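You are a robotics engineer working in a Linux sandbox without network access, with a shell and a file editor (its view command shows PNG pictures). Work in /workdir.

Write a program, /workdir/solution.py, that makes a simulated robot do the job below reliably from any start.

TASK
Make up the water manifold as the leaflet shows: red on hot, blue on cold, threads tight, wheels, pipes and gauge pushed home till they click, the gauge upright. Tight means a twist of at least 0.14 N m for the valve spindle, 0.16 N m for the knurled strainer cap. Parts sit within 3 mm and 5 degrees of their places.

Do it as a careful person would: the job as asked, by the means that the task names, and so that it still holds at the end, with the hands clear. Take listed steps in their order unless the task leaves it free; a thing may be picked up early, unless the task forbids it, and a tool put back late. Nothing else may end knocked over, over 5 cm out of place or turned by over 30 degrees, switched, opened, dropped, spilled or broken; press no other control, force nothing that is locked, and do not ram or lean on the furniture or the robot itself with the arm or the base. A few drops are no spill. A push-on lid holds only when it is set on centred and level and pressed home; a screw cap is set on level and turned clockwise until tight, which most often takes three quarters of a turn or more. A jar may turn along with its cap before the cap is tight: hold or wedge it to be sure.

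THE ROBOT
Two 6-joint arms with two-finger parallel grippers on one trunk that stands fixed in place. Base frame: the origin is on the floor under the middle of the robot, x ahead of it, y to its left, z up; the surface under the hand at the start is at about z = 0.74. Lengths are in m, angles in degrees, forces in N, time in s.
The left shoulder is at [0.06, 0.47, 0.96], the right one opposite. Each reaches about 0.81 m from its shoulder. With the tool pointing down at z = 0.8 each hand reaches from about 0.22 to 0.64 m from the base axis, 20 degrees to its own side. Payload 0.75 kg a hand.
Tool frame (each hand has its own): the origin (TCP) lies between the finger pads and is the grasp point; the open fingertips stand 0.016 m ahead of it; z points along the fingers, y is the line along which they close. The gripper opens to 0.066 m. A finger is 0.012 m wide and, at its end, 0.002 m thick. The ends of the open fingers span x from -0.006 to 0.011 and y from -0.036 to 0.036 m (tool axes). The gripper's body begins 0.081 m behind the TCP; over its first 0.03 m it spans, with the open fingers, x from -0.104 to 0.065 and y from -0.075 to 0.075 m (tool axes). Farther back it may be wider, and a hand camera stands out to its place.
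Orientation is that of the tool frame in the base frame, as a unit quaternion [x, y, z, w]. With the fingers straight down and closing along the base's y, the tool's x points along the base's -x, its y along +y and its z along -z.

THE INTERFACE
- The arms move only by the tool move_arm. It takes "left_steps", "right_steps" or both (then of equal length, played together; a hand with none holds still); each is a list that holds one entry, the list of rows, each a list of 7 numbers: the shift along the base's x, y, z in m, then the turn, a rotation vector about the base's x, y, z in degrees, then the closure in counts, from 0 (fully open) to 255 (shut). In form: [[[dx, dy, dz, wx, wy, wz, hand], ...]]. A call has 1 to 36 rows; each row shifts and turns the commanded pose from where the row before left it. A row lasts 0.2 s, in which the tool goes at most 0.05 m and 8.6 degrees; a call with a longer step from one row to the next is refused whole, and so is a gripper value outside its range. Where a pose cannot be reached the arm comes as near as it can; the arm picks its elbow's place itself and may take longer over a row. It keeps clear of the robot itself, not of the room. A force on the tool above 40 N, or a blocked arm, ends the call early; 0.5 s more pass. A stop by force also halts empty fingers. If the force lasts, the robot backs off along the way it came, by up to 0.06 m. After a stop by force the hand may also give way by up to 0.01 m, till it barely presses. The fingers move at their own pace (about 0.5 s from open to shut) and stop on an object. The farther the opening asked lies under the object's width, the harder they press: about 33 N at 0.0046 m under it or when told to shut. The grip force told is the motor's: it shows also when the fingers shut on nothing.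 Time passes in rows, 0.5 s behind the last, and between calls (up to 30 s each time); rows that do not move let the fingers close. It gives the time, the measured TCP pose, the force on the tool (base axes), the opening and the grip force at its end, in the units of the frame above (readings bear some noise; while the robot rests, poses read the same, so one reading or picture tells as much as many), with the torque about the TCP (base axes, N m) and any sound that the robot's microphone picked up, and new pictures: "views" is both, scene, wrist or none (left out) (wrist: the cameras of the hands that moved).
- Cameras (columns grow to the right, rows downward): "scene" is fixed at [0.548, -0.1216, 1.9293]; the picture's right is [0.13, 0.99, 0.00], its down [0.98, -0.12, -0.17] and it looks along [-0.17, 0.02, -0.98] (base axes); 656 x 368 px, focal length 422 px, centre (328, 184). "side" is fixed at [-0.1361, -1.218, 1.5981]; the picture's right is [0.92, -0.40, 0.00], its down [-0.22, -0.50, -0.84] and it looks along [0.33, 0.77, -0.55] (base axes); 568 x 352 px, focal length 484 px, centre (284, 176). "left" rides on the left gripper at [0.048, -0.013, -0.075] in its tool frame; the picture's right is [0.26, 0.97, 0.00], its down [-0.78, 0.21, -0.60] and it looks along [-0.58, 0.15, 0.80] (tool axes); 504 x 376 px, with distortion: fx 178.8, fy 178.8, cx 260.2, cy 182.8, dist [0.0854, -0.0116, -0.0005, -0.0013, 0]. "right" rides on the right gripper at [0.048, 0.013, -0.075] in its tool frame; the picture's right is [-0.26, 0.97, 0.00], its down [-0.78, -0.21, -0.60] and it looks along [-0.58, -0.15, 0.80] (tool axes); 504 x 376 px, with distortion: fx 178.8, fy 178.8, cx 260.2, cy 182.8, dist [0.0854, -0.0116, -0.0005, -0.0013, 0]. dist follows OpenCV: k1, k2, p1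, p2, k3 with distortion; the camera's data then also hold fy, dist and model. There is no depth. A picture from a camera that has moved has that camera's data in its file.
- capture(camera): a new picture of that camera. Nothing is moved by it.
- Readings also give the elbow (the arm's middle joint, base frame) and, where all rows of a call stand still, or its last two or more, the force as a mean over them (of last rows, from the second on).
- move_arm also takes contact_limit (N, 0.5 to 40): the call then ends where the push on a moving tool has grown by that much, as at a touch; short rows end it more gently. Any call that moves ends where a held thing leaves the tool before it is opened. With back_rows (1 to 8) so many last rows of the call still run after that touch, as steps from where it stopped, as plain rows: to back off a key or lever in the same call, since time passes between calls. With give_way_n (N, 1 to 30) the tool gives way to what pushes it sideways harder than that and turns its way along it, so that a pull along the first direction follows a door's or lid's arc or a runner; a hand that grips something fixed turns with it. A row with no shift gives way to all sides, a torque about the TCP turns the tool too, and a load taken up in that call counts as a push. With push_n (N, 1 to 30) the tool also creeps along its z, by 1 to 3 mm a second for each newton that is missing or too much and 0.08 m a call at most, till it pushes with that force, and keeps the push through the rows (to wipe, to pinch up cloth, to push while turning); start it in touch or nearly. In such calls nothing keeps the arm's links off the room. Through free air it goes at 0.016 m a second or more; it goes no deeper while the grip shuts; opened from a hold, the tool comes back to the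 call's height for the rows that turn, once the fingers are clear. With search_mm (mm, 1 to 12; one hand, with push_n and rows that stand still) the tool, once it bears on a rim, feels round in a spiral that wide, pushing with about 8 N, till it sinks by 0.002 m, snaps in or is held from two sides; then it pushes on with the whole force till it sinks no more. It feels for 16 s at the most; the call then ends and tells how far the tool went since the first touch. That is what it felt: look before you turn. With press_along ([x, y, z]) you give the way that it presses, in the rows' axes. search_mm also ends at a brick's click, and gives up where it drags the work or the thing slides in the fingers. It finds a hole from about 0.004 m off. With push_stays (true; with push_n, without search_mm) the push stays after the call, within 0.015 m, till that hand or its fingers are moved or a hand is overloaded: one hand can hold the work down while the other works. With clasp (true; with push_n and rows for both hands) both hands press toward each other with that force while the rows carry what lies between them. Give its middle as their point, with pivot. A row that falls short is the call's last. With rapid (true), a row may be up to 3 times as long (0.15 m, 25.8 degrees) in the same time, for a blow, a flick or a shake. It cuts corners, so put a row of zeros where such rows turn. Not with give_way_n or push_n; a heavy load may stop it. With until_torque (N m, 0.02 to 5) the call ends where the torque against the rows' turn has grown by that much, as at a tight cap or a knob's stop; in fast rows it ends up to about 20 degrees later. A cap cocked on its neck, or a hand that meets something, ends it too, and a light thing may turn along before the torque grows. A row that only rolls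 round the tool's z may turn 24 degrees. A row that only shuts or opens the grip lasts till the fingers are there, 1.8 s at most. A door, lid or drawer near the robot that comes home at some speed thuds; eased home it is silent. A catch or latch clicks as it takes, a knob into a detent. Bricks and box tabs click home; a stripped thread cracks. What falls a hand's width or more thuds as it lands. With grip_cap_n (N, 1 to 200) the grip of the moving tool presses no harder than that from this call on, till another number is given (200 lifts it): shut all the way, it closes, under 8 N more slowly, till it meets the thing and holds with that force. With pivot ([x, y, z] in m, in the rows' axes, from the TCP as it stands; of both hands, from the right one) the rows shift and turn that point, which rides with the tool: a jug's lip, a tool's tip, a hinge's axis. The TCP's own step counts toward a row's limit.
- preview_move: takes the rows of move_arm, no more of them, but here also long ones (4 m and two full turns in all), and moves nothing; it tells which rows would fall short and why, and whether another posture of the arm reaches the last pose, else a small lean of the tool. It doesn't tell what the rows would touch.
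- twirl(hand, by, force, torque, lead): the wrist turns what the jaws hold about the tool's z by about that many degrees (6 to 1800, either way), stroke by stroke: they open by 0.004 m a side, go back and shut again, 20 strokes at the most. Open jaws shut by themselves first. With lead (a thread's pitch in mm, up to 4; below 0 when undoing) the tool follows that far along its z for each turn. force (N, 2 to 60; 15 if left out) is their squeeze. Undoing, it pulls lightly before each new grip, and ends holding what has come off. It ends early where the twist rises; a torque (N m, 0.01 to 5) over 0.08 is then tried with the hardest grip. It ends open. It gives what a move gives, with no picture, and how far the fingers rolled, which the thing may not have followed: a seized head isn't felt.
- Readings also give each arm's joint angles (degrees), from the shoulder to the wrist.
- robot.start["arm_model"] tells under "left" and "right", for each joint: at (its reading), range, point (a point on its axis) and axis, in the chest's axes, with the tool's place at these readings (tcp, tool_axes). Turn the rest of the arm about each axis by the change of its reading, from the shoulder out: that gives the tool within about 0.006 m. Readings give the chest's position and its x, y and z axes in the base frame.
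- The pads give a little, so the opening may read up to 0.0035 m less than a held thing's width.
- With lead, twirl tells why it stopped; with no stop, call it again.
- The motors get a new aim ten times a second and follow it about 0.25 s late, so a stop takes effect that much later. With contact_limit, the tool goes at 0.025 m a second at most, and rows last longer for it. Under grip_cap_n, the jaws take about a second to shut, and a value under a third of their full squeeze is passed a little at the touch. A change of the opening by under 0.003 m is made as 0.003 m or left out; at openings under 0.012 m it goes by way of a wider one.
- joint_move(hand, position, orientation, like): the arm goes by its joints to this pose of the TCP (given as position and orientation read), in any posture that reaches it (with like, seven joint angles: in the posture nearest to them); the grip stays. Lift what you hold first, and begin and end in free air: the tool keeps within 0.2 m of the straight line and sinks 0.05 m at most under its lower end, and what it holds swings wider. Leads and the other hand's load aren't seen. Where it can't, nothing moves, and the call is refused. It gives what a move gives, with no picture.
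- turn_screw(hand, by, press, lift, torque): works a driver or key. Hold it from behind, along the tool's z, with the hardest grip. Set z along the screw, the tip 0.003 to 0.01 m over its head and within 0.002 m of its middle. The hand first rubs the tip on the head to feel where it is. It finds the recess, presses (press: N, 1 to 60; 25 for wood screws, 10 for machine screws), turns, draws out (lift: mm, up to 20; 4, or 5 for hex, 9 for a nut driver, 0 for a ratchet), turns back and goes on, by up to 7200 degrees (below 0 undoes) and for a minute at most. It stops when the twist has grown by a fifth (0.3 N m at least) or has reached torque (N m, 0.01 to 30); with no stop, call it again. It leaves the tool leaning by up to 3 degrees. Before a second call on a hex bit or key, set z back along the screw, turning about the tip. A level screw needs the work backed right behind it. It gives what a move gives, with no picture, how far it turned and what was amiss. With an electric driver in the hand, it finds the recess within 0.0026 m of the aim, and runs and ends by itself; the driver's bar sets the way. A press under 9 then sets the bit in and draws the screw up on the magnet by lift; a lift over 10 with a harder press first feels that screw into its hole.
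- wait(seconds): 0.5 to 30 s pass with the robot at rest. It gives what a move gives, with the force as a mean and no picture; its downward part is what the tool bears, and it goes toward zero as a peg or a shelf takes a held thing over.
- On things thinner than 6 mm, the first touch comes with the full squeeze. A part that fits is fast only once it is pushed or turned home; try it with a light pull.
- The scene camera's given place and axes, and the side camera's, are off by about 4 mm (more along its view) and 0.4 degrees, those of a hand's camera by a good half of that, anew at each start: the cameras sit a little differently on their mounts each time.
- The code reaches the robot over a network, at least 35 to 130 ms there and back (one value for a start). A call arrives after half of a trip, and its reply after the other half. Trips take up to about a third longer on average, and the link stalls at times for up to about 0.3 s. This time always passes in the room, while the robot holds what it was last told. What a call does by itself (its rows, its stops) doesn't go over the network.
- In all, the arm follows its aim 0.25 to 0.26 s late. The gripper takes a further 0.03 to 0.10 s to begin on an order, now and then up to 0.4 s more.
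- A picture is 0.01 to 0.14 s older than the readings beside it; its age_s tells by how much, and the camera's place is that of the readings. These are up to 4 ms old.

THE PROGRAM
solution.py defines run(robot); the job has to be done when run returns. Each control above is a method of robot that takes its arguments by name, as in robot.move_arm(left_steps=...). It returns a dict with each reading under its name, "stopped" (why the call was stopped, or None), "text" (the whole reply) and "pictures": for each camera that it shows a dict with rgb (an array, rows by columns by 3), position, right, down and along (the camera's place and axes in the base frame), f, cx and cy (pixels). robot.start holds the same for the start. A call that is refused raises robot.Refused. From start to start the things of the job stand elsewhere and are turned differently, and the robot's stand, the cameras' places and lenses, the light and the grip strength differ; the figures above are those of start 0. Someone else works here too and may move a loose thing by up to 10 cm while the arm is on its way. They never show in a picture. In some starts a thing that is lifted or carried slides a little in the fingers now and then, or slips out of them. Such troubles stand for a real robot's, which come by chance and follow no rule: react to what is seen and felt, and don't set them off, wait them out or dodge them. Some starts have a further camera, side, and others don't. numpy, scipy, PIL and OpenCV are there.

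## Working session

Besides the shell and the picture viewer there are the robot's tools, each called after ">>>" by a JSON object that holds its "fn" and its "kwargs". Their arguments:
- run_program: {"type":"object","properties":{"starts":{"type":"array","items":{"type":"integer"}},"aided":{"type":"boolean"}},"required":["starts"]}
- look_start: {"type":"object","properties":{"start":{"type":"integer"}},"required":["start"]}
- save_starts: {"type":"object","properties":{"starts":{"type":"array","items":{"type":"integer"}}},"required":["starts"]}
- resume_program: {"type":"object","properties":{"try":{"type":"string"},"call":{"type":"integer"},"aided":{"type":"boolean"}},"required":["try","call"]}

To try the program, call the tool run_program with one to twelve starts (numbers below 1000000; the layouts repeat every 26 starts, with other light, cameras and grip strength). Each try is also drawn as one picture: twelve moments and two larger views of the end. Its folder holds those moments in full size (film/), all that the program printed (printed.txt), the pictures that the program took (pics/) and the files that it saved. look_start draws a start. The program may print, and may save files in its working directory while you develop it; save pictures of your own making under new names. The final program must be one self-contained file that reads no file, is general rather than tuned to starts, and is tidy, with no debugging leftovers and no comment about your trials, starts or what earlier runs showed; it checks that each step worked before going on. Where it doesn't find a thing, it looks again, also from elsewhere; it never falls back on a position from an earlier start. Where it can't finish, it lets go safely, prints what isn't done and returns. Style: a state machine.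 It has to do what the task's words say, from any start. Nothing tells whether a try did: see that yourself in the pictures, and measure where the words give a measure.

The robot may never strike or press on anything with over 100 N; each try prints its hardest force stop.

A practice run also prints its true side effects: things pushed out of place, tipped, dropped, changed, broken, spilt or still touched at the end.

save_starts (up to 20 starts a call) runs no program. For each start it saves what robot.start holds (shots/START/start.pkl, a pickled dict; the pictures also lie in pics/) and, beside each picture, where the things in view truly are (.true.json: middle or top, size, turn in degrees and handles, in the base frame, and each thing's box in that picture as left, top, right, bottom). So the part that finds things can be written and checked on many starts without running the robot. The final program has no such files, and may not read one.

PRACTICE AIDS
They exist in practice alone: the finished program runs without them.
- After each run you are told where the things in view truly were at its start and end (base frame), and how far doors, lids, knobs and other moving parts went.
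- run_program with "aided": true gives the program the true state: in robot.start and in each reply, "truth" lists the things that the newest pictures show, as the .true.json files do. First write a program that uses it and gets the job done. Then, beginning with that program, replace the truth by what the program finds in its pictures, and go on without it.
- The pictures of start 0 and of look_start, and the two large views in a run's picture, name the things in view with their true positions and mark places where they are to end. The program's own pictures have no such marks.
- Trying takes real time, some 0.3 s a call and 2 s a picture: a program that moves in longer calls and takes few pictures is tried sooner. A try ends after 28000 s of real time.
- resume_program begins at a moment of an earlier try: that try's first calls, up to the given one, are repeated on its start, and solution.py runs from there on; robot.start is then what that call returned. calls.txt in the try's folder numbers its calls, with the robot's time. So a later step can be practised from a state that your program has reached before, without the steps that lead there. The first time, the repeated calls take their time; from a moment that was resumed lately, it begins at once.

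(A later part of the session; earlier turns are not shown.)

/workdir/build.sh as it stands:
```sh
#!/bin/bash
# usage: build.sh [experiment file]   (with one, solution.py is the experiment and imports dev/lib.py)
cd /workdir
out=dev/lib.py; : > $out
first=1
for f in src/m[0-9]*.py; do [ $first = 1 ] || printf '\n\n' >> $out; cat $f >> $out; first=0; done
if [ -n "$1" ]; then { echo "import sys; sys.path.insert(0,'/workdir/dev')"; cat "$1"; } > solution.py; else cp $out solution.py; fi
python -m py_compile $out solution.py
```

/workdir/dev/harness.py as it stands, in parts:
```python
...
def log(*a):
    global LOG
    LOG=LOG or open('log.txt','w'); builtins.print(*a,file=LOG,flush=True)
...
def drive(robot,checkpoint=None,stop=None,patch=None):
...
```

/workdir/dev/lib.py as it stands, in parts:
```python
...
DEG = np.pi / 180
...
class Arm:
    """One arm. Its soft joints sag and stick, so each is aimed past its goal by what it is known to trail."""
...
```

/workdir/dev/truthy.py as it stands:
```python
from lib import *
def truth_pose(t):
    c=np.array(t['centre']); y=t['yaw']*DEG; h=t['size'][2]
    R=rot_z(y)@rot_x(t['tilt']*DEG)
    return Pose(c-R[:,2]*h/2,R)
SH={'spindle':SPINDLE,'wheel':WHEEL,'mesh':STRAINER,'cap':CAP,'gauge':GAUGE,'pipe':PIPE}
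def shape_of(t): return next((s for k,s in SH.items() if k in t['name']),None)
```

>>> {"fn": "run_program", "kwargs": {"starts": [1024,1025,1026,1027,1028,1029,1030,1031,1032,1033,1034,1035]}}

```text
start 1024: the program ran to its end; ended at 1960 s after 1383 calls; force stops 1, the hardest at 40 N; side effects: none; picture: runs/042_start1024/film.png
truly, at the start (base frame, m): mesh strainer middle [0.427, -0.478, 0.787], turned -112.0 degrees; valve spindle middle [0.601, -0.153, 0.755], turned 179.0 degrees; red handwheel middle [0.665, 0.078, 0.751], turned -146.0 degrees; red pipe tail middle [0.387, 0.187, 0.754], turned -90.0 degrees; valve spindle middle [0.389, -0.319, 0.752], turned 141.0 degrees; red handwheel middle [0.531, 0.202, 0.751], turned 134.0 degrees; red pipe tail middle [0.387, 0.281, 0.754], turned -90.0 degrees; valve spindle middle [0.623, -0.36, 0.752], turned -168.0 degrees; blue handwheel middle [0.504, 0.299, 0.751], turned 19.0 degrees; blue pipe tail middle [0.387, 0.137, 0.754], turned -90.0 degrees; valve spindle middle [0.47, -0.267, 0.752], turned -135.0 degrees; blue handwheel middle [0.453, 0.432, 0.751], turned 97.0 degrees; blue pipe tail middle [0.387, 0.235, 0.754], turned -90.0 degrees; knurled strainer cap middle [0.481, -0.48, 0.773], turned -87.0 degrees; pressure gauge middle [0.476, -0.066, 0.763], turned -6.0 degrees
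truly, at the end (base frame, m): mesh strainer middle [0.565, -0.289, 0.817], turned -67.0 degrees; valve spindle middle [0.565, -0.155, 0.828], turned 150.0 degrees; red handwheel middle [0.565, -0.01, 0.849], turned 60.0 degrees; red pipe tail middle [0.484, -0.01, 0.785], turned -90.0 degrees; valve spindle middle [0.565, -0.01, 0.828], turned 105.0 degrees; red handwheel middle [0.565, 0.055, 0.849], turned 61.0 degrees; red pipe tail middle [0.484, 0.055, 0.785], turned -90.0 degrees; valve spindle middle [0.565, -0.09, 0.828], turned 86.0 degrees; blue handwheel middle [0.565, -0.09, 0.849], turned -45.0 degrees; blue pipe tail middle [0.484, -0.09, 0.785], turned -90.0 degrees; valve spindle middle [0.565, 0.055, 0.828], turned 105.0 degrees; blue handwheel middle [0.565, -0.155, 0.849], turned -166.0 degrees; blue pipe tail middle [0.484, -0.155, 0.785], turned -90.0 degrees; knurled strainer cap middle [0.565, -0.29, 0.843], turned 105.0 degrees; pressure gauge middle [0.565, -0.222, 0.827], turned -90.0 degrees; folded orange t-shirt middle [0.495, 0.688, 0.769], turned -89.0 degrees
spindle 2: done
spindle 1: done
spindle 3: done
spindle 4: done
red wheel 2: done
red wheel 1: done
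blue wheel 3: done
blue wheel 4: done
strainer: done
screw: the right arm stopped in row 4 (right hand): the force on the tool passed its limit at 40 N (the readings are from after the stop); the commanded pose is now the measured one
strainer cap: done
gauge: done
red pipe 2: done
red pipe 1: done
blue pipe 3: done
blue pipe 4: done
The manifold is made up.

start 1025: the program ran to its end; ended at 1671 s after 1175 calls; force stops 0; side effects: none; picture: runs/042_start1025/film.png
truly, at the start (base frame, m): mesh strainer middle [0.421, -0.354, 0.787], turned -79.0 degrees; valve spindle middle [0.3, -0.213, 0.752], turned -51.0 degrees; red handwheel middle [0.333, 0.219, 0.751], turned -28.0 degrees; red pipe tail middle [0.387, 0.337, 0.754], turned -90.0 degrees; valve spindle middle [0.436, -0.085, 0.752], turned -97.0 degrees; red handwheel middle [0.538, 0.416, 0.751], turned 7.0 degrees; red pipe tail middle [0.387, 0.431, 0.754], turned -90.0 degrees; valve spindle middle [0.396, -0.023, 0.752], turned -73.0 degrees; blue handwheel middle [0.42, 0.075, 0.751], turned 144.0 degrees; blue pipe tail middle [0.387, 0.287, 0.754], turned -90.0 degrees; valve spindle middle [0.52, -0.466, 0.752], turned 104.0 degrees; blue handwheel middle [0.638, 0.497, 0.751], turned 85.0 degrees; blue pipe tail middle [0.387, 0.385, 0.754], turned -90.0 degrees; knurled strainer cap middle [0.489, -0.356, 0.773], turned -93.0 degrees; pressure gauge middle [0.559, -0.227, 0.763], turned -108.0 degrees
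truly, at the end (base frame, m): mesh strainer middle [0.566, -0.139, 0.817], turned -160.0 degrees; valve spindle middle [0.565, 0.205, 0.828], turned 93.0 degrees; red handwheel middle [0.565, 0.14, 0.849], turned -105.0 degrees; red pipe tail middle [0.484, 0.14, 0.785], turned -90.0 degrees; valve spindle middle [0.565, 0.06, 0.828], turned 107.0 degrees; red handwheel middle [0.565, 0.205, 0.849], turned -146.0 degrees; red pipe tail middle [0.484, 0.205, 0.785], turned -90.0 degrees; blue handwheel middle [0.565, -0.005, 0.849], turned 123.0 degrees; blue pipe tail middle [0.484, -0.005, 0.785], turned -90.0 degrees; valve spindle middle [0.565, 0.14, 0.828], turned 106.0 degrees; blue handwheel middle [0.565, 0.06, 0.849], turned 90.0 degrees; blue pipe tail middle [0.484, 0.06, 0.785], turned -90.0 degrees; knurled strainer cap middle [0.565, -0.14, 0.843], turned 10.0 degrees; pressure gauge middle [0.565, -0.072, 0.827], turned -89.0 degrees
spindle 4: done
spindle 3: done
spindle 2: done
spindle 1: done
blue wheel 4: done
blue wheel 3: done
red wheel 2: done
red wheel 1: done
strainer: done
strainer cap: done
gauge: done
blue pipe 4: done
blue pipe 3: done
red pipe 2: done
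red pipe 1: done
The manifold is made up.

start 1026: the program ran to its end; ended at 1637 s after 1169 calls; force stops 0; side effects: none; picture: runs/042_start1026/film.png
truly, at the start (base frame, m): mesh strainer middle [0.396, -0.489, 0.787], turned -59.0 degrees; valve spindle middle [0.461, -0.144, 0.752], turned -139.0 degrees; red handwheel middle [0.605, 0.224, 0.751], turned -124.0 degrees; red pipe tail middle [0.387, 0.187, 0.754], turned -90.0 degrees; valve spindle middle [0.388, -0.25, 0.752], turned -21.0 degrees; red handwheel middle [0.557, 0.146, 0.751], turned -67.0 degrees; red pipe tail middle [0.387, 0.281, 0.754], turned -90.0 degrees; valve spindle middle [0.389, -0.625, 0.752], turned -172.0 degrees; blue handwheel middle [0.444, -0.059, 0.751], turned 25.0 degrees; blue pipe tail middle [0.387, 0.137, 0.754], turned -90.0 degrees; valve spindle middle [0.355, -0.314, 0.752], turned -89.0 degrees; blue handwheel middle [0.703, 0.214, 0.751], turned -177.0 degrees; blue pipe tail middle [0.387, 0.235, 0.754], turned -90.0 degrees; knurled strainer cap middle [0.473, -0.499, 0.773], turned -71.0 degrees; pressure gauge middle [0.629, -0.401, 0.763], turned -15.0 degrees
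truly, at the end (base frame, m): mesh strainer middle [0.565, -0.291, 0.817], turned -117.0 degrees; valve spindle middle [0.565, -0.155, 0.828], turned 93.0 degrees; red handwheel middle [0.565, -0.01, 0.849], turned -89.0 degrees; red pipe tail middle [0.484, -0.01, 0.785], turned -90.0 degrees; valve spindle middle [0.565, 0.055, 0.828], turned 98.0 degrees; red handwheel middle [0.565, 0.055, 0.849], turned -45.0 degrees; red pipe tail middle [0.484, 0.055, 0.785], turned -90.0 degrees; valve spindle middle [0.565, -0.09, 0.828], turned 75.0 degrees; blue handwheel middle [0.565, -0.09, 0.849], turned 0.0 degrees; blue pipe tail middle [0.484, -0.09, 0.785], turned -90.0 degrees; valve spindle middle [0.565, -0.01, 0.828], turned 98.0 degrees; blue handwheel middle [0.565, -0.155, 0.849], turned 165.0 degrees; blue pipe tail middle [0.484, -0.155, 0.785], turned -90.0 degrees; knurled strainer cap middle [0.565, -0.29, 0.843], turned 50.0 degrees; pressure gauge middle [0.565, -0.222, 0.827], turned -90.0 degrees; folded orange t-shirt middle [0.495, 0.688, 0.769], turned -89.0 degrees
spindle 2: done
spindle 1: done
spindle 3: done
close_in: the spindle is not where it was
spindle 4: done
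red wheel 2: done
red wheel 1: done
blue wheel 3: done
blue wheel 4: done
strainer: done
strainer cap: done
gauge: done
red pipe 2: done
red pipe 1: done
blue pipe 3: done
blue pipe 4: done
The manifold is made up.

start 1027: the program ran to its end; ended at 1639 s after 1184 calls; force stops 0; side effects: none; picture: runs/042_start1027/film.png
truly, at the start (base frame, m): mesh strainer middle [0.398, -0.413, 0.787], turned -75.0 degrees; valve spindle middle [0.482, 0.017, 0.752], turned 125.0 degrees; red handwheel middle [0.305, 0.084, 0.751], turned 84.0 degrees; red pipe tail middle [0.387, 0.287, 0.754], turned -90.0 degrees; valve spindle middle [0.415, -0.008, 0.752], turned 158.0 degrees; red handwheel middle [0.483, 0.179, 0.751], turned -68.0 degrees; red pipe tail middle [0.387, 0.381, 0.754], turned -90.0 degrees; valve spindle middle [0.288, -0.358, 0.752], turned -14.0 degrees; blue handwheel middle [0.509, 0.273, 0.751], turned 105.0 degrees; blue pipe tail middle [0.387, 0.237, 0.754], turned -90.0 degrees; valve spindle middle [0.473, -0.121, 0.752], turned 25.0 degrees; blue handwheel middle [0.433, 0.101, 0.751], turned 172.0 degrees; blue pipe tail middle [0.387, 0.335, 0.754], turned -90.0 degrees; knurled strainer cap middle [0.467, -0.419, 0.773], turned -73.0 degrees; pressure gauge middle [0.382, -0.108, 0.763], turned -134.0 degrees
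truly, at the end (base frame, m): mesh strainer middle [0.564, -0.191, 0.817], turned -44.0 degrees; valve spindle middle [0.565, 0.09, 0.828], turned 31.0 degrees; red handwheel middle [0.565, 0.09, 0.849], turned 165.0 degrees; red pipe tail middle [0.484, 0.09, 0.785], turned -90.0 degrees; valve spindle middle [0.565, 0.01, 0.828], turned 72.0 degrees; red handwheel middle [0.565, 0.155, 0.849], turned -75.0 degrees; red pipe tail middle [0.484, 0.155, 0.785], turned -90.0 degrees; valve spindle middle [0.565, 0.155, 0.828], turned 23.0 degrees; blue handwheel middle [0.565, -0.055, 0.849], turned 120.0 degrees; blue pipe tail middle [0.484, 0.01, 0.785], turned -90.0 degrees; valve spindle middle [0.565, -0.055, 0.828], turned 150.0 degrees; blue handwheel middle [0.565, 0.01, 0.849], turned 90.0 degrees; blue pipe tail middle [0.484, -0.055, 0.785], turned -90.0 degrees; knurled strainer cap middle [0.565, -0.19, 0.843], turned -104.0 degrees; pressure gauge middle [0.565, -0.122, 0.827], turned -90.0 degrees
spindle 3: done
spindle 4: done
spindle 2: done
spindle 1: done
blue wheel 3: done
blue wheel 4: done
red wheel 2: done
red wheel 1: done
strainer: done
strainer cap: done
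gauge: done
blue pipe 3: done
blue pipe 4: done
red pipe 2: done
red pipe 1: done
The manifold is made up.

start 1028: the program ran to its end; ended at 1634 s after 1172 calls; force stops 0; side effects: none; picture: runs/042_start1028/film.png
truly, at the start (base frame, m): mesh strainer middle [0.425, -0.459, 0.787], turned -91.0 degrees; valve spindle middle [0.627, -0.349, 0.752], turned 54.0 degrees; red handwheel middle [0.316, 0.112, 0.751], turned -168.0 degrees; red pipe tail middle [0.387, 0.237, 0.754], turned -90.0 degrees; valve spindle middle [0.434, -0.154, 0.752], turned -141.0 degrees; red handwheel middle [0.439, 0.102, 0.751], turned -123.0 degrees; red pipe tail middle [0.387, 0.331, 0.754], turned -90.0 degrees; valve spindle middle [0.315, -0.414, 0.752], turned -156.0 degrees; blue handwheel middle [0.693, 0.173, 0.751], turned -20.0 degrees; blue pipe tail middle [0.387, 0.187, 0.754], turned -90.0 degrees; valve spindle middle [0.456, -0.245, 0.752], turned 163.0 degrees; blue handwheel middle [0.424, -0.029, 0.751], turned -6.0 degrees; blue pipe tail middle [0.387, 0.285, 0.754], turned -90.0 degrees; knurled strainer cap middle [0.487, -0.458, 0.773], turned -110.0 degrees; pressure gauge middle [0.373, -0.581, 0.763], turned -99.0 degrees
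truly, at the end (base frame, m): valve spindle middle [0.565, -0.105, 0.828], turned 88.0 degrees; red handwheel middle [0.565, 0.105, 0.849], turned -105.0 degrees; red pipe tail middle [0.484, 0.04, 0.785], turned -90.0 degrees; valve spindle middle [0.565, -0.04, 0.828], turned 123.0 degrees; red handwheel middle [0.565, 0.04, 0.849], turned 150.0 degrees; red pipe tail middle [0.484, 0.105, 0.785], turned -90.0 degrees; valve spindle middle [0.565, 0.105, 0.828], turned 2.0 degrees; blue handwheel middle [0.565, -0.105, 0.849], turned -151.0 degrees; blue pipe tail middle [0.484, -0.04, 0.785], turned -90.0 degrees; blue handwheel middle [0.565, -0.04, 0.849], turned 60.0 degrees; blue pipe tail middle [0.484, -0.105, 0.785], turned -90.0 degrees; knurled strainer cap middle [0.565, -0.24, 0.843], turned 112.0 degrees; pressure gauge middle [0.565, -0.172, 0.827], turned -91.0 degrees; folded orange t-shirt middle [0.495, 0.738, 0.769], turned -89.0 degrees; folded orange t-shirt middle [0.491, 0.728, 0.749], turned -91.0 degrees
spindle 3: done
spindle 2: done
spindle 4: done
spindle 1: done
blue wheel 3: done
red wheel 2: done
blue wheel 4: done
red wheel 1: done
strainer: done
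strainer cap: done
gauge: done
blue pipe 3: done
red pipe 2: done
blue pipe 4: done
red pipe 1: done
The manifold is made up.

start 1029: the program ran to its end; ended at 1951 s after 1428 calls; force stops 1, the hardest at 40 N; side effects: none; picture: runs/042_start1029/film.png
truly, at the start (base frame, m): mesh strainer middle [0.342, -0.458, 0.787], turned -98.0 degrees; valve spindle middle [0.282, -0.548, 0.752], turned -113.0 degrees; red handwheel middle [0.616, 0.031, 0.751], turned -115.0 degrees; red pipe tail middle [0.337, 0.237, 0.754], turned -90.0 degrees; valve spindle middle [0.591, -0.358, 0.752], turned -78.0 degrees; red handwheel middle [0.61, 0.245, 0.751], turned -7.0 degrees; red pipe tail middle [0.337, 0.331, 0.754], turned -90.0 degrees; valve spindle middle [0.393, -0.118, 0.752], turned 77.0 degrees; blue handwheel middle [0.461, 0.215, 0.751], turned 168.0 degrees; blue pipe tail middle [0.337, 0.187, 0.754], turned -90.0 degrees; valve spindle middle [0.291, -0.162, 0.752], turned 139.0 degrees; blue handwheel middle [0.302, 0.419, 0.751], turned 171.0 degrees; blue pipe tail middle [0.337, 0.285, 0.754], turned -90.0 degrees; knurled strainer cap middle [0.425, -0.451, 0.773], turned -98.0 degrees; pressure gauge middle [0.29, -0.268, 0.763], turned 111.0 degrees; leaflet middle [0.761, 0.002, 0.873], turned -88.0 degrees
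truly, at the end (base frame, m): mesh strainer middle [0.514, -0.24, 0.817], turned 147.0 degrees; valve spindle middle [0.515, -0.105, 0.828], turned 89.0 degrees; red handwheel middle [0.515, 0.04, 0.849], turned 118.0 degrees; red pipe tail middle [0.434, 0.04, 0.785], turned -90.0 degrees; valve spindle middle [0.515, -0.04, 0.828], turned 154.0 degrees; red handwheel middle [0.515, 0.105, 0.849], turned -45.0 degrees; red pipe tail middle [0.434, 0.105, 0.785], turned -90.0 degrees; valve spindle middle [0.515, 0.105, 0.828], turned 1.0 degrees; blue handwheel middle [0.515, -0.04, 0.849], turned -133.0 degrees; blue pipe tail middle [0.434, -0.04, 0.785], turned -90.0 degrees; valve spindle middle [0.515, 0.04, 0.828], turned -13.0 degrees; blue handwheel middle [0.515, -0.105, 0.849], turned -30.0 degrees; blue pipe tail middle [0.434, -0.105, 0.785], turned -90.0 degrees; knurled strainer cap middle [0.515, -0.24, 0.843], turned -49.0 degrees; pressure gauge middle [0.515, -0.172, 0.827], turned -90.0 degrees; folded orange t-shirt middle [0.445, 0.738, 0.769], turned -89.0 degrees
insert: the spindle 2 has tipped in the fingers
insert: the spindle 2 has tipped in the fingers
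spindle 2: done
spindle 3: done
spindle 1: done
spindle 4: done
red wheel 2: done
push: the left arm stopped in row 2 (left hand): the force on the tool passed its limit at 40 N (the readings are from after the stop); the commanded pose is now the measured one
blue wheel 3: done
red wheel 1: done
blue wheel 4: done
strainer: done
insert: the right arm stopped (right hand): the held thing left the tool; the commanded pose is now the measured one
strainer cap: done
gauge: done
red pipe 2: done
blue pipe 3: done
red pipe 1: done
blue pipe 4: done
The manifold is made up.

start 1030: the program ran to its end; ended at 1578 s after 1186 calls; force stops 0; side effects: none; picture: runs/042_start1030/film.png
truly, at the start (base frame, m): mesh strainer middle [0.333, -0.404, 0.787], turned -86.0 degrees; valve spindle middle [0.375, 0.073, 0.752], turned -132.0 degrees; red handwheel middle [0.62, 0.169, 0.751], turned -116.0 degrees; red pipe tail middle [0.337, 0.287, 0.754], turned -90.0 degrees; valve spindle middle [0.433, -0.208, 0.752], turned -76.0 degrees; red handwheel middle [0.585, 0.031, 0.751], turned 18.0 degrees; red pipe tail middle [0.337, 0.381, 0.754], turned -90.0 degrees; valve spindle middle [0.555, -0.53, 0.752], turned 112.0 degrees; blue handwheel middle [0.502, 0.264, 0.751], turned 74.0 degrees; blue pipe tail middle [0.337, 0.237, 0.754], turned -90.0 degrees; valve spindle middle [0.396, 0.005, 0.752], turned 175.0 degrees; blue handwheel middle [0.43, 0.44, 0.751], turned -18.0 degrees; blue pipe tail middle [0.337, 0.335, 0.754], turned -90.0 degrees; knurled strainer cap middle [0.438, -0.356, 0.773], turned -74.0 degrees; pressure gauge middle [0.408, -0.123, 0.763], turned -109.0 degrees
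truly, at the end (base frame, m): mesh strainer middle [0.515, -0.191, 0.817], turned -50.0 degrees; valve spindle middle [0.515, 0.01, 0.828], turned 29.0 degrees; red handwheel middle [0.515, 0.155, 0.849], turned -119.0 degrees; red pipe tail middle [0.434, 0.09, 0.785], turned -90.0 degrees; valve spindle middle [0.515, 0.09, 0.828], turned 112.0 degrees; red handwheel middle [0.515, 0.09, 0.849], turned 45.0 degrees; red pipe tail middle [0.434, 0.155, 0.785], turned -90.0 degrees; valve spindle middle [0.515, 0.155, 0.828], turned -12.0 degrees; blue handwheel middle [0.515, -0.055, 0.849], turned 104.0 degrees; blue pipe tail middle [0.434, -0.055, 0.785], turned -90.0 degrees; valve spindle middle [0.515, -0.055, 0.828], turned 75.0 degrees; blue handwheel middle [0.515, 0.01, 0.849], turned -15.0 degrees; blue pipe tail middle [0.434, 0.01, 0.785], turned -89.0 degrees; knurled strainer cap middle [0.515, -0.19, 0.843], turned 140.0 degrees; pressure gauge middle [0.515, -0.122, 0.827], turned -90.0 degrees; folded orange t-shirt middle [0.445, 0.788, 0.769], turned -89.0 degrees
spindle 3: done
spindle 4: done
spindle 2: done
spindle 1: done
blue wheel 3: done
blue wheel 4: done
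red wheel 2: done
red wheel 1: done
strainer: done
strainer cap: done
gauge: done
blue pipe 3: done
blue pipe 4: done
red pipe 2: done
red pipe 1: done
The manifold is made up.

start 1031: the program ran to its end; ended at 1582 s after 1158 calls; force stops 0; side effects: none; picture: runs/042_start1031/film.png
truly, at the start (base frame, m): mesh strainer middle [0.422, -0.352, 0.787], turned -112.0 degrees; valve spindle middle [0.348, 0.113, 0.752], turned -22.0 degrees; red handwheel middle [0.492, 0.376, 0.751], turned 124.0 degrees; red pipe tail middle [0.387, 0.337, 0.754], turned -90.0 degrees; valve spindle middle [0.273, -0.068, 0.752], turned -106.0 degrees; red handwheel middle [0.442, 0.178, 0.751], turned 44.0 degrees; red pipe tail middle [0.387, 0.431, 0.754], turned -90.0 degrees; valve spindle middle [0.458, -0.441, 0.752], turned 40.0 degrees; blue handwheel middle [0.295, 0.317, 0.751], turned 33.0 degrees; blue pipe tail middle [0.387, 0.287, 0.754], turned -90.0 degrees; valve spindle middle [0.619, -0.291, 0.752], turned 82.0 degrees; blue handwheel middle [0.569, 0.479, 0.751], turned 150.0 degrees; blue pipe tail middle [0.387, 0.385, 0.754], turned -90.0 degrees; knurled strainer cap middle [0.498, -0.296, 0.773], turned -89.0 degrees; pressure gauge middle [0.424, -0.005, 0.763], turned -34.0 degrees
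truly, at the end (base frame, m): mesh strainer middle [0.565, -0.14, 0.817], turned 139.0 degrees; valve spindle middle [0.565, 0.06, 0.828], turned 30.0 degrees; red handwheel middle [0.565, 0.14, 0.849], turned -90.0 degrees; red pipe tail middle [0.484, 0.14, 0.785], turned -90.0 degrees; valve spindle middle [0.565, 0.205, 0.828], turned 30.0 degrees; red handwheel middle [0.565, 0.205, 0.849], turned -30.0 degrees; red pipe tail middle [0.484, 0.205, 0.785], turned -90.0 degrees; valve spindle middle [0.565, -0.005, 0.828], turned 109.0 degrees; blue handwheel middle [0.565, 0.06, 0.849], turned 120.0 degrees; blue pipe tail middle [0.484, -0.005, 0.785], turned -90.0 degrees; valve spindle middle [0.565, 0.14, 0.828], turned 1.0 degrees; blue handwheel middle [0.565, -0.005, 0.849], turned -149.0 degrees; blue pipe tail middle [0.484, 0.06, 0.785], turned -90.0 degrees; knurled strainer cap middle [0.565, -0.14, 0.843], turned -102.0 degrees; pressure gauge middle [0.565, -0.072, 0.827], turned -90.0 degrees
spindle 4: done
close_in: the spindle is not where it was
spindle 3: done
spindle 2: done
spindle 1: done
blue wheel 4: done
blue wheel 3: done
red wheel 2: done
red wheel 1: done
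strainer: done
strainer cap: done
gauge: done
blue pipe 4: done
blue pipe 3: done
red pipe 2: done
red pipe 1: done
The manifold is made up.

start 1032: the program ran to its end; ended at 2018 s after 1413 calls; force stops 1, the hardest at 54 N; side effects: none; picture: runs/042_start1032/film.png
truly, at the start (base frame, m): mesh strainer middle [0.402, -0.398, 0.787], turned -91.0 degrees; valve spindle middle [0.418, -0.171, 0.752], turned -172.0 degrees; red handwheel middle [0.375, 0.085, 0.751], turned 31.0 degrees; red pipe tail middle [0.387, 0.287, 0.754], turned -90.0 degrees; valve spindle middle [0.351, -0.219, 0.752], turned -66.0 degrees; red handwheel middle [0.491, 0.42, 0.751], turned -91.0 degrees; red pipe tail middle [0.387, 0.381, 0.754], turned -90.0 degrees; valve spindle middle [0.333, 0.007, 0.752], turned 14.0 degrees; blue handwheel middle [0.329, 0.161, 0.751], turned -22.0 degrees; blue pipe tail middle [0.387, 0.237, 0.754], turned -90.0 degrees; valve spindle middle [0.63, -0.113, 0.752], turned 25.0 degrees; blue handwheel middle [0.561, 0.312, 0.751], turned 139.0 degrees; blue pipe tail middle [0.387, 0.335, 0.754], turned -90.0 degrees; knurled strainer cap middle [0.489, -0.356, 0.773], turned -108.0 degrees; pressure gauge middle [0.426, -0.084, 0.763], turned 103.0 degrees
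truly, at the end (base frame, m): mesh strainer middle [0.565, -0.191, 0.817], turned -37.0 degrees; valve spindle middle [0.565, -0.055, 0.828], turned 89.0 degrees; red handwheel middle [0.565, 0.09, 0.849], turned 44.0 degrees; red pipe tail middle [0.484, 0.09, 0.785], turned -90.0 degrees; valve spindle middle [0.565, 0.01, 0.828], turned 120.0 degrees; red handwheel middle [0.565, 0.155, 0.849], turned -45.0 degrees; red pipe tail middle [0.484, 0.155, 0.785], turned -90.0 degrees; valve spindle middle [0.565, 0.09, 0.828], turned 93.0 degrees; blue handwheel middle [0.565, -0.055, 0.849], turned -14.0 degrees; blue pipe tail middle [0.484, 0.01, 0.785], turned -90.0 degrees; valve spindle middle [0.565, 0.155, 0.828], turned -26.0 degrees; blue handwheel middle [0.565, 0.01, 0.849], turned 31.0 degrees; blue pipe tail middle [0.484, -0.055, 0.785], turned -90.0 degrees; knurled strainer cap middle [0.565, -0.19, 0.843], turned -23.0 degrees; pressure gauge middle [0.565, -0.122, 0.827], turned -90.0 degrees
calibrate: the right arm stopped (right hand): the force on the tool passed its limit at 54 N (the readings are from after the stop); the commanded pose is now the measured one
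spindle 3: done
spindle 4: done
spindle 2: done
spindle 1: done
pick: the fingers did not close on the blue wheel as they should
blue wheel 3: done
blue wheel 4: done
red wheel 2: done
red wheel 1: done
strainer: done
strainer cap: done
gauge: done
blue pipe 3: done
blue pipe 4: done
red pipe 2: done
red pipe 1: done
The manifold is made up.

start 1033: the program ran to its end; ended at 1677 s after 1257 calls; force stops 0; side effects: none; picture: runs/042_start1033/film.png
truly, at the start (base frame, m): mesh strainer middle [0.447, -0.298, 0.787], turned -101.0 degrees; valve spindle middle [0.33, 0.07, 0.752], turned -174.0 degrees; red handwheel middle [0.352, 0.233, 0.751], turned 45.0 degrees; red pipe tail middle [0.337, 0.387, 0.754], turned -90.0 degrees; valve spindle middle [0.428, -0.01, 0.752], turned 145.0 degrees; red handwheel middle [0.697, 0.342, 0.751], turned 162.0 degrees; red pipe tail middle [0.337, 0.481, 0.754], turned -90.0 degrees; valve spindle middle [0.298, -0.007, 0.752], turned -47.0 degrees; blue handwheel middle [0.528, 0.384, 0.751], turned 65.0 degrees; blue pipe tail middle [0.337, 0.337, 0.754], turned -90.0 degrees; valve spindle middle [0.402, 0.094, 0.752], turned 28.0 degrees; blue handwheel middle [0.595, 0.354, 0.751], turned -39.0 degrees; blue pipe tail middle [0.337, 0.435, 0.754], turned -90.0 degrees; knurled strainer cap middle [0.385, -0.307, 0.773], turned -78.0 degrees; pressure gauge middle [0.578, 0.059, 0.763], turned 88.0 degrees
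truly, at the end (base frame, m): mesh strainer middle [0.516, -0.09, 0.817], turned 55.0 degrees; red handwheel middle [0.515, 0.19, 0.849], turned 15.0 degrees; red pipe tail middle [0.434, 0.19, 0.785], turned -90.0 degrees; valve spindle middle [0.515, 0.11, 0.828], turned 75.0 degrees; red handwheel middle [0.515, 0.255, 0.849], turned 89.0 degrees; red pipe tail middle [0.434, 0.255, 0.785], turned -90.0 degrees; valve spindle middle [0.515, 0.255, 0.828], turned 4.0 degrees; blue handwheel middle [0.515, 0.045, 0.849], turned 44.0 degrees; blue pipe tail middle [0.434, 0.045, 0.785], turned -90.0 degrees; valve spindle middle [0.515, 0.19, 0.828], turned -18.0 degrees; blue handwheel middle [0.515, 0.11, 0.849], turned -56.0 degrees; blue pipe tail middle [0.434, 0.11, 0.785], turned -90.0 degrees; knurled strainer cap middle [0.515, -0.09, 0.843], turned 122.0 degrees; pressure gauge middle [0.515, -0.022, 0.827], turned -90.0 degrees
spindle 4: done
spindle 3: done
spindle 2: done
spindle 1: done
blue wheel 4: done
blue wheel 3: done
red wheel 2: done
red wheel 1: done
strainer: done
strainer cap: done
pick: the right arm stopped in row 3 (right hand): the held thing left the tool; the commanded pose is now the measured one
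gauge: done
blue pipe 4: done
blue pipe 3: done
red pipe 2: done
red pipe 1: done
The manifold is made up.

start 1034: the program ran to its end; ended at 1527 s after 1164 calls; force stops 0; side effects: none; picture: runs/042_start1034/film.png
truly, at the start (base frame, m): mesh strainer middle [0.488, -0.415, 0.787], turned -89.0 degrees; valve spindle middle [0.294, -0.417, 0.752], turned -37.0 degrees; red handwheel middle [0.416, 0.03, 0.751], turned 76.0 degrees; red pipe tail middle [0.387, 0.187, 0.754], turned -90.0 degrees; valve spindle middle [0.475, -0.169, 0.752], turned -110.0 degrees; red handwheel middle [0.493, 0.371, 0.751], turned 75.0 degrees; red pipe tail middle [0.387, 0.281, 0.754], turned -90.0 degrees; valve spindle middle [0.595, -0.485, 0.752], turned 63.0 degrees; blue handwheel middle [0.296, -0.217, 0.751], turned 134.0 degrees; blue pipe tail middle [0.387, 0.137, 0.754], turned -90.0 degrees; valve spindle middle [0.363, -0.212, 0.752], turned 18.0 degrees; blue handwheel middle [0.335, -0.068, 0.751], turned -80.0 degrees; blue pipe tail middle [0.387, 0.235, 0.754], turned -90.0 degrees; knurled strainer cap middle [0.448, -0.511, 0.773], turned -93.0 degrees; pressure gauge middle [0.444, -0.283, 0.763], turned -11.0 degrees
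truly, at the end (base frame, m): mesh strainer middle [0.564, -0.29, 0.817], turned 46.0 degrees; valve spindle middle [0.565, -0.155, 0.828], turned 91.0 degrees; red handwheel middle [0.565, -0.01, 0.849], turned 121.0 degrees; red pipe tail middle [0.484, -0.01, 0.785], turned -90.0 degrees; valve spindle middle [0.565, -0.01, 0.828], turned 90.0 degrees; red handwheel middle [0.565, 0.055, 0.849], turned 149.0 degrees; red pipe tail middle [0.484, 0.055, 0.785], turned -90.0 degrees; valve spindle middle [0.565, -0.09, 0.828], turned 75.0 degrees; blue handwheel middle [0.565, -0.155, 0.849], turned 30.0 degrees; blue pipe tail middle [0.484, -0.09, 0.785], turned -90.0 degrees; valve spindle middle [0.565, 0.055, 0.828], turned 104.0 degrees; blue handwheel middle [0.565, -0.09, 0.849], turned -180.0 degrees; blue pipe tail middle [0.484, -0.155, 0.785], turned -90.0 degrees; knurled strainer cap middle [0.565, -0.29, 0.843], turned 57.0 degrees; pressure gauge middle [0.565, -0.222, 0.827], turned -91.0 degrees; folded orange t-shirt middle [0.495, 0.688, 0.769], turned -89.0 degrees
spindle 2: done
spindle 1: done
spindle 3: done
insert: the spindle 4 has tipped in the fingers
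spindle 4: done
red wheel 2: done
red wheel 1: done
blue wheel 3: done
blue wheel 4: done
strainer: done
strainer cap: done
gauge: done
red pipe 2: done
red pipe 1: done
blue pipe 3: done
blue pipe 4: done
The manifold is made up.

start 1035: the program ran to its end; ended at 1720 s after 1245 calls; force stops 0; side effects: none; picture: runs/042_start1035/film.png
truly, at the start (base frame, m): mesh strainer middle [0.426, -0.286, 0.787], turned -81.0 degrees; valve spindle middle [0.344, 0.021, 0.752], turned -85.0 degrees; red handwheel middle [0.473, 0.45, 0.751], turned 126.0 degrees; red pipe tail middle [0.337, 0.337, 0.754], turned -90.0 degrees; valve spindle middle [0.556, 0.142, 0.755], turned 20.0 degrees; red handwheel middle [0.586, 0.301, 0.751], turned -111.0 degrees; red pipe tail middle [0.337, 0.431, 0.754], turned -90.0 degrees; valve spindle middle [0.554, -0.014, 0.755], turned 82.0 degrees; blue handwheel middle [0.583, 0.454, 0.751], turned 54.0 degrees; blue pipe tail middle [0.337, 0.287, 0.754], turned -90.0 degrees; valve spindle middle [0.305, -0.072, 0.752], turned -158.0 degrees; blue handwheel middle [0.328, 0.212, 0.751], turned 50.0 degrees; blue pipe tail middle [0.337, 0.385, 0.754], turned -90.0 degrees; knurled strainer cap middle [0.429, -0.346, 0.773], turned -69.0 degrees; pressure gauge middle [0.518, -0.324, 0.763], turned 106.0 degrees
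truly, at the end (base frame, m): mesh strainer middle [0.515, -0.141, 0.817], turned -51.0 degrees; valve spindle middle [0.515, -0.005, 0.828], turned 89.0 degrees; red handwheel middle [0.515, 0.205, 0.849], turned -60.0 degrees; red pipe tail middle [0.434, 0.14, 0.785], turned -90.0 degrees; valve spindle middle [0.515, 0.205, 0.828], turned -77.0 degrees; red handwheel middle [0.515, 0.14, 0.849], turned -108.0 degrees; red pipe tail middle [0.434, 0.205, 0.785], turned -90.0 degrees; valve spindle middle [0.515, 0.14, 0.828], turned 15.0 degrees; blue handwheel middle [0.515, 0.06, 0.849], turned 30.0 degrees; blue pipe tail middle [0.434, -0.005, 0.785], turned -90.0 degrees; valve spindle middle [0.515, 0.06, 0.828], turned 106.0 degrees; blue handwheel middle [0.515, -0.005, 0.849], turned -91.0 degrees; blue pipe tail middle [0.434, 0.06, 0.785], turned -90.0 degrees; knurled strainer cap middle [0.515, -0.14, 0.843], turned -130.0 degrees; pressure gauge middle [0.515, -0.072, 0.827], turned -90.0 degrees
spindle 4: done
spindle 3: done
spindle 2: done
spindle 1: done
blue wheel 4: done
blue wheel 3: done
red wheel 2: done
red wheel 1: done
strainer: done
strainer cap: done
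gauge: done
blue pipe 4: done
blue pipe 3: done
red pipe 2: done
red pipe 1: done
The manifold is made up.
```

```bash
cd /workdir && sed -n '1,60p' runs/042_start1032/calls.txt | tr '\n' ';'; echo; ls runs/042_start1032/pics | grep png | sort -n | awk -F_ '$1<70' | tr '\n' ' '; ls runs/042_start1032/film; cat > t.py <<'EOF'
import cv2,glob,numpy as np
c=sorted(glob.glob('runs/042_start1032/pics/*.png'),key=lambda f:int(f.split('/')[-1].split('_')[0]))
c=[f for f in c if 2<int(f.split('/')[-1].split('_')[0])<60 and 'left' not in f][:12]
ims=[]
for f in c:
    im=cv2.resize(cv2.imread(f),(420,300),interpolation=cv2.INTER_AREA); cv2.putText(im,f.split('/')[-1],(3,15),0,.5,(0,255,255)); ims.append(im)
ims+=[0*ims[0]]*(-len(ims)%4)
cv2.imwrite('/tmp/chk.png',np.vstack([np.hstack(ims[i:i+4]) for i in range(0,len(ims),4)]))
EOF
python t.py
```

```text
1 1.7 s joint_move;2 4.2 s joint_move;3 4.3 s capture;4 7.1 s joint_move;5 7.2 s capture;6 11.5 s joint_move;7 11.6 s capture;8 18.4 s joint_move;9 18.5 s capture;10 25.4 s joint_move;11 25.5 s capture;12 28.4 s joint_move;13 31.1 s joint_move;14 31.2 s capture;15 34.6 s joint_move;16 34.8 s capture;17 38.0 s joint_move;18 38.0 s capture;19 41.5 s joint_move;20 44.0 s joint_move;21 44.1 s capture;22 48.4 s joint_move;23 48.5 s capture;24 55.2 s joint_move;25 55.3 s capture;26 58.5 s joint_move;27 58.6 s capture;28 62.9 s joint_move;29 63.0 s capture;30 66.9 s joint_move;31 67.9 s joint_move;32 68.0 s capture;33 71.0 s joint_move;34 71.8 s move_arm;35 72.7 s move_arm;36 74.1 s move_arm;37 76.2 s joint_move;38 76.3 s capture;39 81.2 s joint_move;40 81.3 s capture;41 84.9 s joint_move;42 87.0 s joint_move;43 87.1 s capture;44 88.8 s joint_move;45 91.8 s joint_move;46 91.9 s capture;47 96.6 s joint_move;48 97.6 s joint_move;49 97.7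 s capture;50 101.3 s joint_move;51 103.6 s joint_move;52 103.7 s capture;53 107.1 s joint_move;54 109.1 s joint_move;55 109.2 s capture;56 112.2 s joint_move;57 112.3 s capture;58 114.9 s joint_move;59 115.9 s joint_move;60 116.0 s capture;
000_left.png 000_right.png 000_scene.png 000_side.png 003_scene.png 005_left.png 008_left.png 011_left.png 014_left.png 019_left.png 021_left.png 024_left.png 028_right.png 030_right.png 033_right.png 035_right.png 038_right.png 041_right.png 049_scene.png 051_left.png 055_right.png 059_right.png 063_right.png 067_left.png 00_0s.png
01_55s.png
02_104s.png
03_213s.png
04_333s.png
05_512s.png
06_739s.png
07_911s.png
08_1121s.png
09_1381s.png
10_1698s.png
11_2018s.png
```

View /tmp/chk.png

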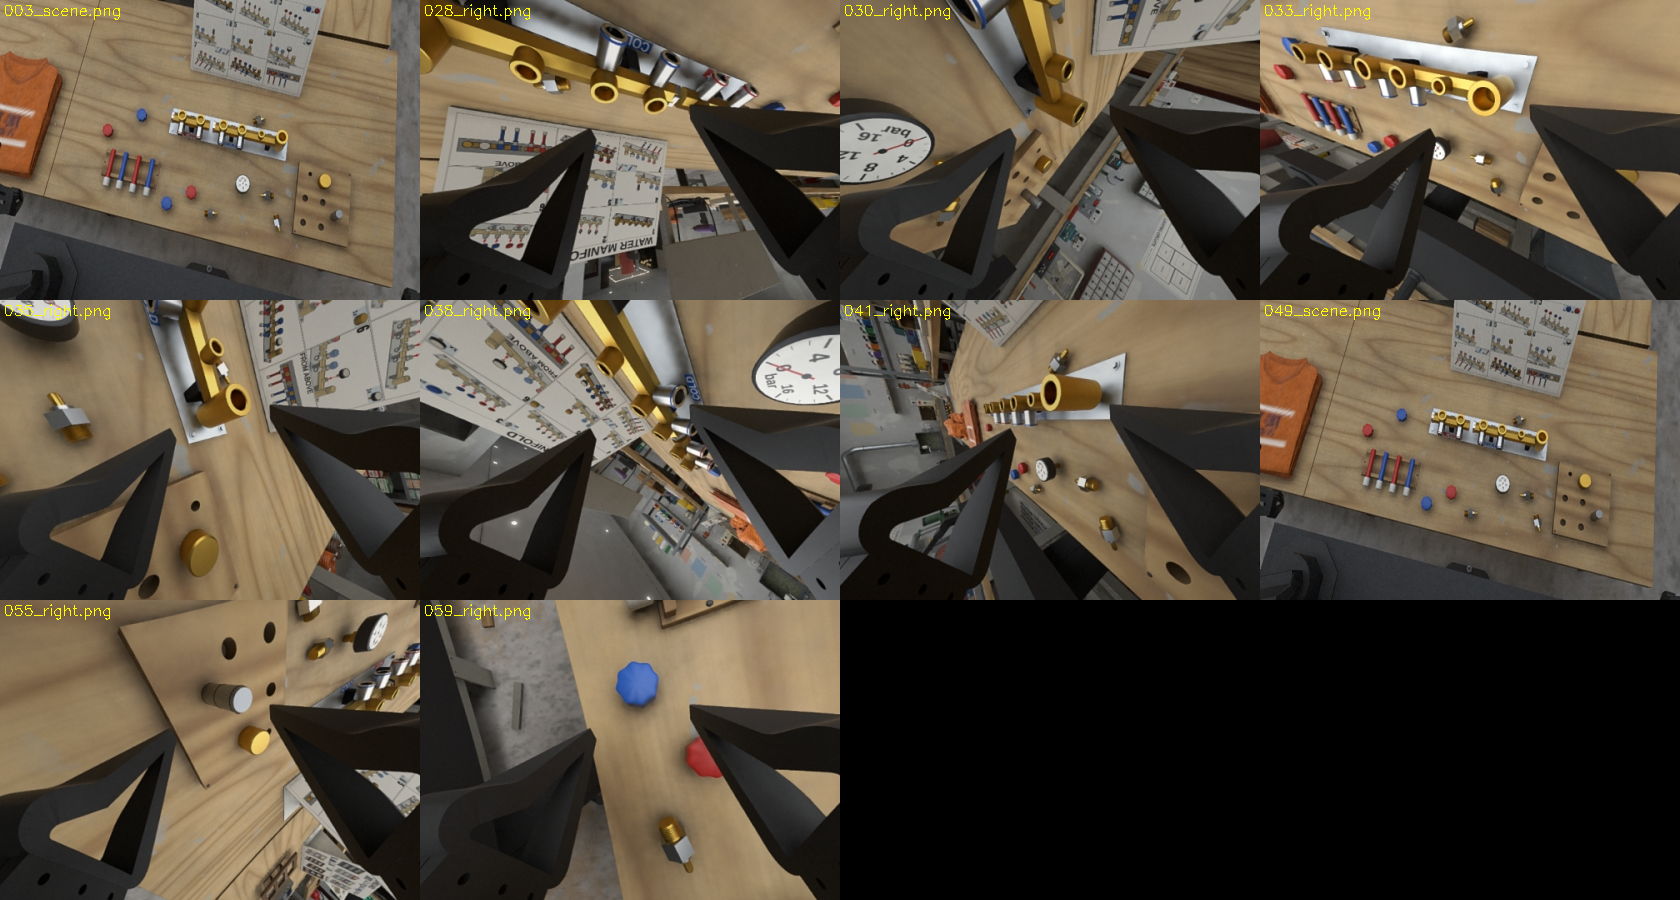

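```bash
cd /workdir && cat > exp/first.py <<'EOF'
import os
os.environ['OMP_NUM_THREADS']=os.environ['OPENBLAS_NUM_THREADS']='1'
from harness import *
def run(robot):
    f=Arm.swing
    def g(a,q,splits=3):
        q0=a.q.copy()
        try: return f(a,q,splits)
        finally: log('  swing',a.side,q0/DEG,'->',q/DEG,'got',a.q/DEG,'off',a.offset/DEG,'F',a.reply[a.side+'_ft_force'],a.reply[a.side+'_ft_torque'])
    Arm.swing=g
    drive(robot,stop=lambda F:F.statename=='scout')
EOF
./build.sh exp/first.py
```

```text
(no output)
```

>>> {"fn": "run_program", "kwargs": {"starts": [1032], "aided": true}}

```text
start 1032: the program ran to its end; ended at 76 s after 39 calls; force stops 1, the hardest at 54 N; side effects: none; picture: runs/043_start1032/film.png
truly, at the start (base frame, m): mesh strainer middle [0.402, -0.398, 0.787], turned -91.0 degrees; valve spindle middle [0.418, -0.171, 0.752], turned -172.0 degrees; red handwheel middle [0.375, 0.085, 0.751], turned 31.0 degrees; red pipe tail middle [0.387, 0.287, 0.754], turned -90.0 degrees; valve spindle middle [0.351, -0.219, 0.752], turned -66.0 degrees; red handwheel middle [0.491, 0.42, 0.751], turned -91.0 degrees; red pipe tail middle [0.387, 0.381, 0.754], turned -90.0 degrees; valve spindle middle [0.333, 0.007, 0.752], turned 14.0 degrees; blue handwheel middle [0.329, 0.161, 0.751], turned -22.0 degrees; blue pipe tail middle [0.387, 0.237, 0.754], turned -90.0 degrees; valve spindle middle [0.63, -0.113, 0.752], turned 25.0 degrees; blue handwheel middle [0.561, 0.312, 0.751], turned 139.0 degrees; blue pipe tail middle [0.387, 0.335, 0.754], turned -90.0 degrees; knurled strainer cap middle [0.489, -0.356, 0.773], turned -108.0 degrees; pressure gauge middle [0.426, -0.084, 0.763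], turned 103.0 degrees
truly, at the end (base frame, m): mesh strainer middle [0.402, -0.398, 0.787], turned -91.0 degrees; valve spindle middle [0.418, -0.171, 0.752], turned -172.0 degrees; red handwheel middle [0.375, 0.085, 0.751], turned 31.0 degrees; red pipe tail middle [0.387, 0.287, 0.754], turned -90.0 degrees; valve spindle middle [0.351, -0.219, 0.752], turned -66.0 degrees; red handwheel middle [0.491, 0.42, 0.751], turned -91.0 degrees; red pipe tail middle [0.387, 0.381, 0.754], turned -90.0 degrees; valve spindle middle [0.333, 0.007, 0.752], turned 14.0 degrees; blue handwheel middle [0.329, 0.161, 0.751], turned -22.0 degrees; blue pipe tail middle [0.387, 0.237, 0.754], turned -90.0 degrees; valve spindle middle [0.63, -0.113, 0.752], turned 25.0 degrees; blue handwheel middle [0.561, 0.312, 0.751], turned 139.0 degrees; blue pipe tail middle [0.387, 0.335, 0.754], turned -90.0 degrees; knurled strainer cap middle [0.489, -0.356, 0.773], turned -108.0 degrees; pressure gauge middle [0.426, -0.084, 0.763], turned 103.0 degrees
calibrate: the right arm stopped (right hand): the force on the tool passed its limit at 54 N (the readings are from after the stop); the commanded pose is now the measured one
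```

```bash
cd /workdir && ./build.sh && cmp solution.py /tmp/solution_v9.py && grep -v "swing left" runs/043_start1032/log.txt | cut -c1-260
```

```text
[0 t0 real0 cpu0] set_up 
  swing right [56.5 39.  44.9  0.  97.  56.4] -> [-20.6 -44.1 132.2   3.5  82.5 -20.7] got [-20.5 -43.8 132.    3.7  82.7 -20.8] off [0. 0. 0. 0. 0. 0.] F [5.8, -1.5, 5.5] [0.05, 0.27, 0.02]
[3 t4 real4 cpu1] calibrate 
  sight 5 left (0.76, 876)
  sight 7 left (0.71, 424)
  sight 9 left (0.76, 1135)
  sight 11 left (0.79, 549)
  sight 13 left (0.77, 673)
  sight 15 left (0.61, 801)
  refused joint_move it found no way there; nothing moved
  sight 18 left (0.73, 362)
  swing right [-20.5 -43.8 132.    3.7  82.7 -20.8] -> [42.8 41.9 58.5 -1.4 54.6  3.3] got [42.9 42.1 58.5 -1.7 55.   3.5] off [0. 0. 0. 0. 0. 0.] F [-13.1, -11.8, -0.3] [-0.16, 0.2, -0.01]
  sight 21 right (0.76, 870)
  swing right [42.9 42.1 58.5 -1.7 55.   3.5] -> [ 56.8  57.   50.  126.3 -84.2 -14.4] got [ 56.8  56.9  50.2 126.5 -83.8 -14.2] off [ 0.2  0.5 -0.  -1.  -1.4  2.7] F [-2.4, -4.9, 1.8] [0.14, -0.1, 0.2]
  sight 23 right (0.8, 398)
  swing right [ 56.8  56.9  50.2 126.5 -83.8 -14.2] -> [  18.    37.4   64.6 -155.3  -66.4  -11.8] got [  18.    37.2   65.6 -155.4  -66.4  -11.7] off [ 0.3  0.7 -0.6 -0.9 -0.9  2.9] F [-3.2, -1.0, -6.0] [0.04, 0.14, 0.03]
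  sight 25 right (0.75, 1104)
  swing right [  18.    37.2   65.6 -155.4  -66.4  -11.7] -> [ 23.8  17.2 124.8 -38.5 -19.5 145.4] got [ 23.8  17.5 124.7 -38.2 -19.7 145.1] off [ 0.4  0.4 -0.3 -0.9 -1.   3. ] F [9.0, 3.5, -6.5] [0.19, -0.14, 0.07]
  sight 27 right (0.81, 449)
  swing right [ 23.8  17.5 124.7 -38.2 -19.7 145.1] -> [  49.1   27.4  108.7   74.7  -23.8 -117.2] got [  49.    27.5  108.7   75.2  -23.7 -117.6] off [ 0.4  0.4 -0.4 -0.9 -1.1  2.9] F [-5.9, -7.2, 2.9] [0.06, 0.12, 0.11]
  sight 29 right (0.69, 860)
  swing right [  49.    27.5  108.7   75.2  -23.7 -117.6] -> [  8.9  18.2 114.2  87.9  40.5 115.9] got [  8.9  18.4 114.2  88.   40.4 115.4] off [ 0.4  0.4 -0.3 -0.9 -1.1  2.9] F [9.3, 1.6, -3.6] [-0.22, -0.07, -0.09]
  swing right [  8.9  18.4 114.2  88.   40.4 115.4] -> [  8.9  25.2 110.2  87.9  40.5 115.9] got [  8.9  25.1 110.5  88.1  40.6 115.5] off [ 0.4  0.4 -0.3 -0.9 -1.1  2.9] F [-8.5, -1.6, 2.9] [-0.08, 0.0, -0.04]
  sight 32 right (0.71, 838)
  ! 33 joint_move stopped (right hand): the force on the tool passed its limit at 54 N (the readings are from after the stop); the commanded pose is now the measured one stopped (right hand): the force on the tool passed its limit at 54 N (the readings are fro
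  swing right [  8.9  25.1 110.5  88.1  40.6 115.5] -> [  51.2   28.4  104.1  -95.8   26.7 -126.1] got [ 29.5  30.7  99.3  26.5  17.4 -23.6] off [ 0.4  0.4 -0.3 -0.9 -1.1  3. ] F [-7.4, -4.7, 5.8] [-0.25, -0.36, -0.37]
>> calibrate: the right arm stopped (right hand): the force on the tool passed its limit at 54 N (the readings are from after the stop); the commanded pose is now the measured one
[33 t71 real59 cpu4] recover 
[36 t74 real61 cpu4] survey 
  swing right [ 28.3  24.9  96.5  21.   24.3 -17.6] -> [-20.9 -44.5 132.5   4.4  83.6 -23.7] got [-21.  -44.4 132.4   4.6  83.5 -24. ] off [ 0.4  0.4 -0.3 -0.9 -1.1  3. ] F [5.4, -1.4, 4.2] [-0.04, -0.27, -0.01]
  parts 38 pi0.78 pi0.76 pi0.72 pi0.72 wh0.87 wh0.85 ca0.82 st0.82 wh0.78 wh0.78 sp0.71 sp0.70 ga0.68 sp0.57 sp0.55 ca0.44? ga0.25?
[38 t76 real65 cpu6] scout 
>> undone ['spindle 3', 'spindle 4', 'spindle 2', 'spindle 1', 'blue wheel 3', 'blue wheel 4', 'red wheel 2', 'red wheel 1', 'strainer', 'strainer cap', 'gauge', 'blue pipe 3', 'blue pipe 4', 'red pipe 2', 'red pipe 1'] calls 38 real 65 cpu 6
```

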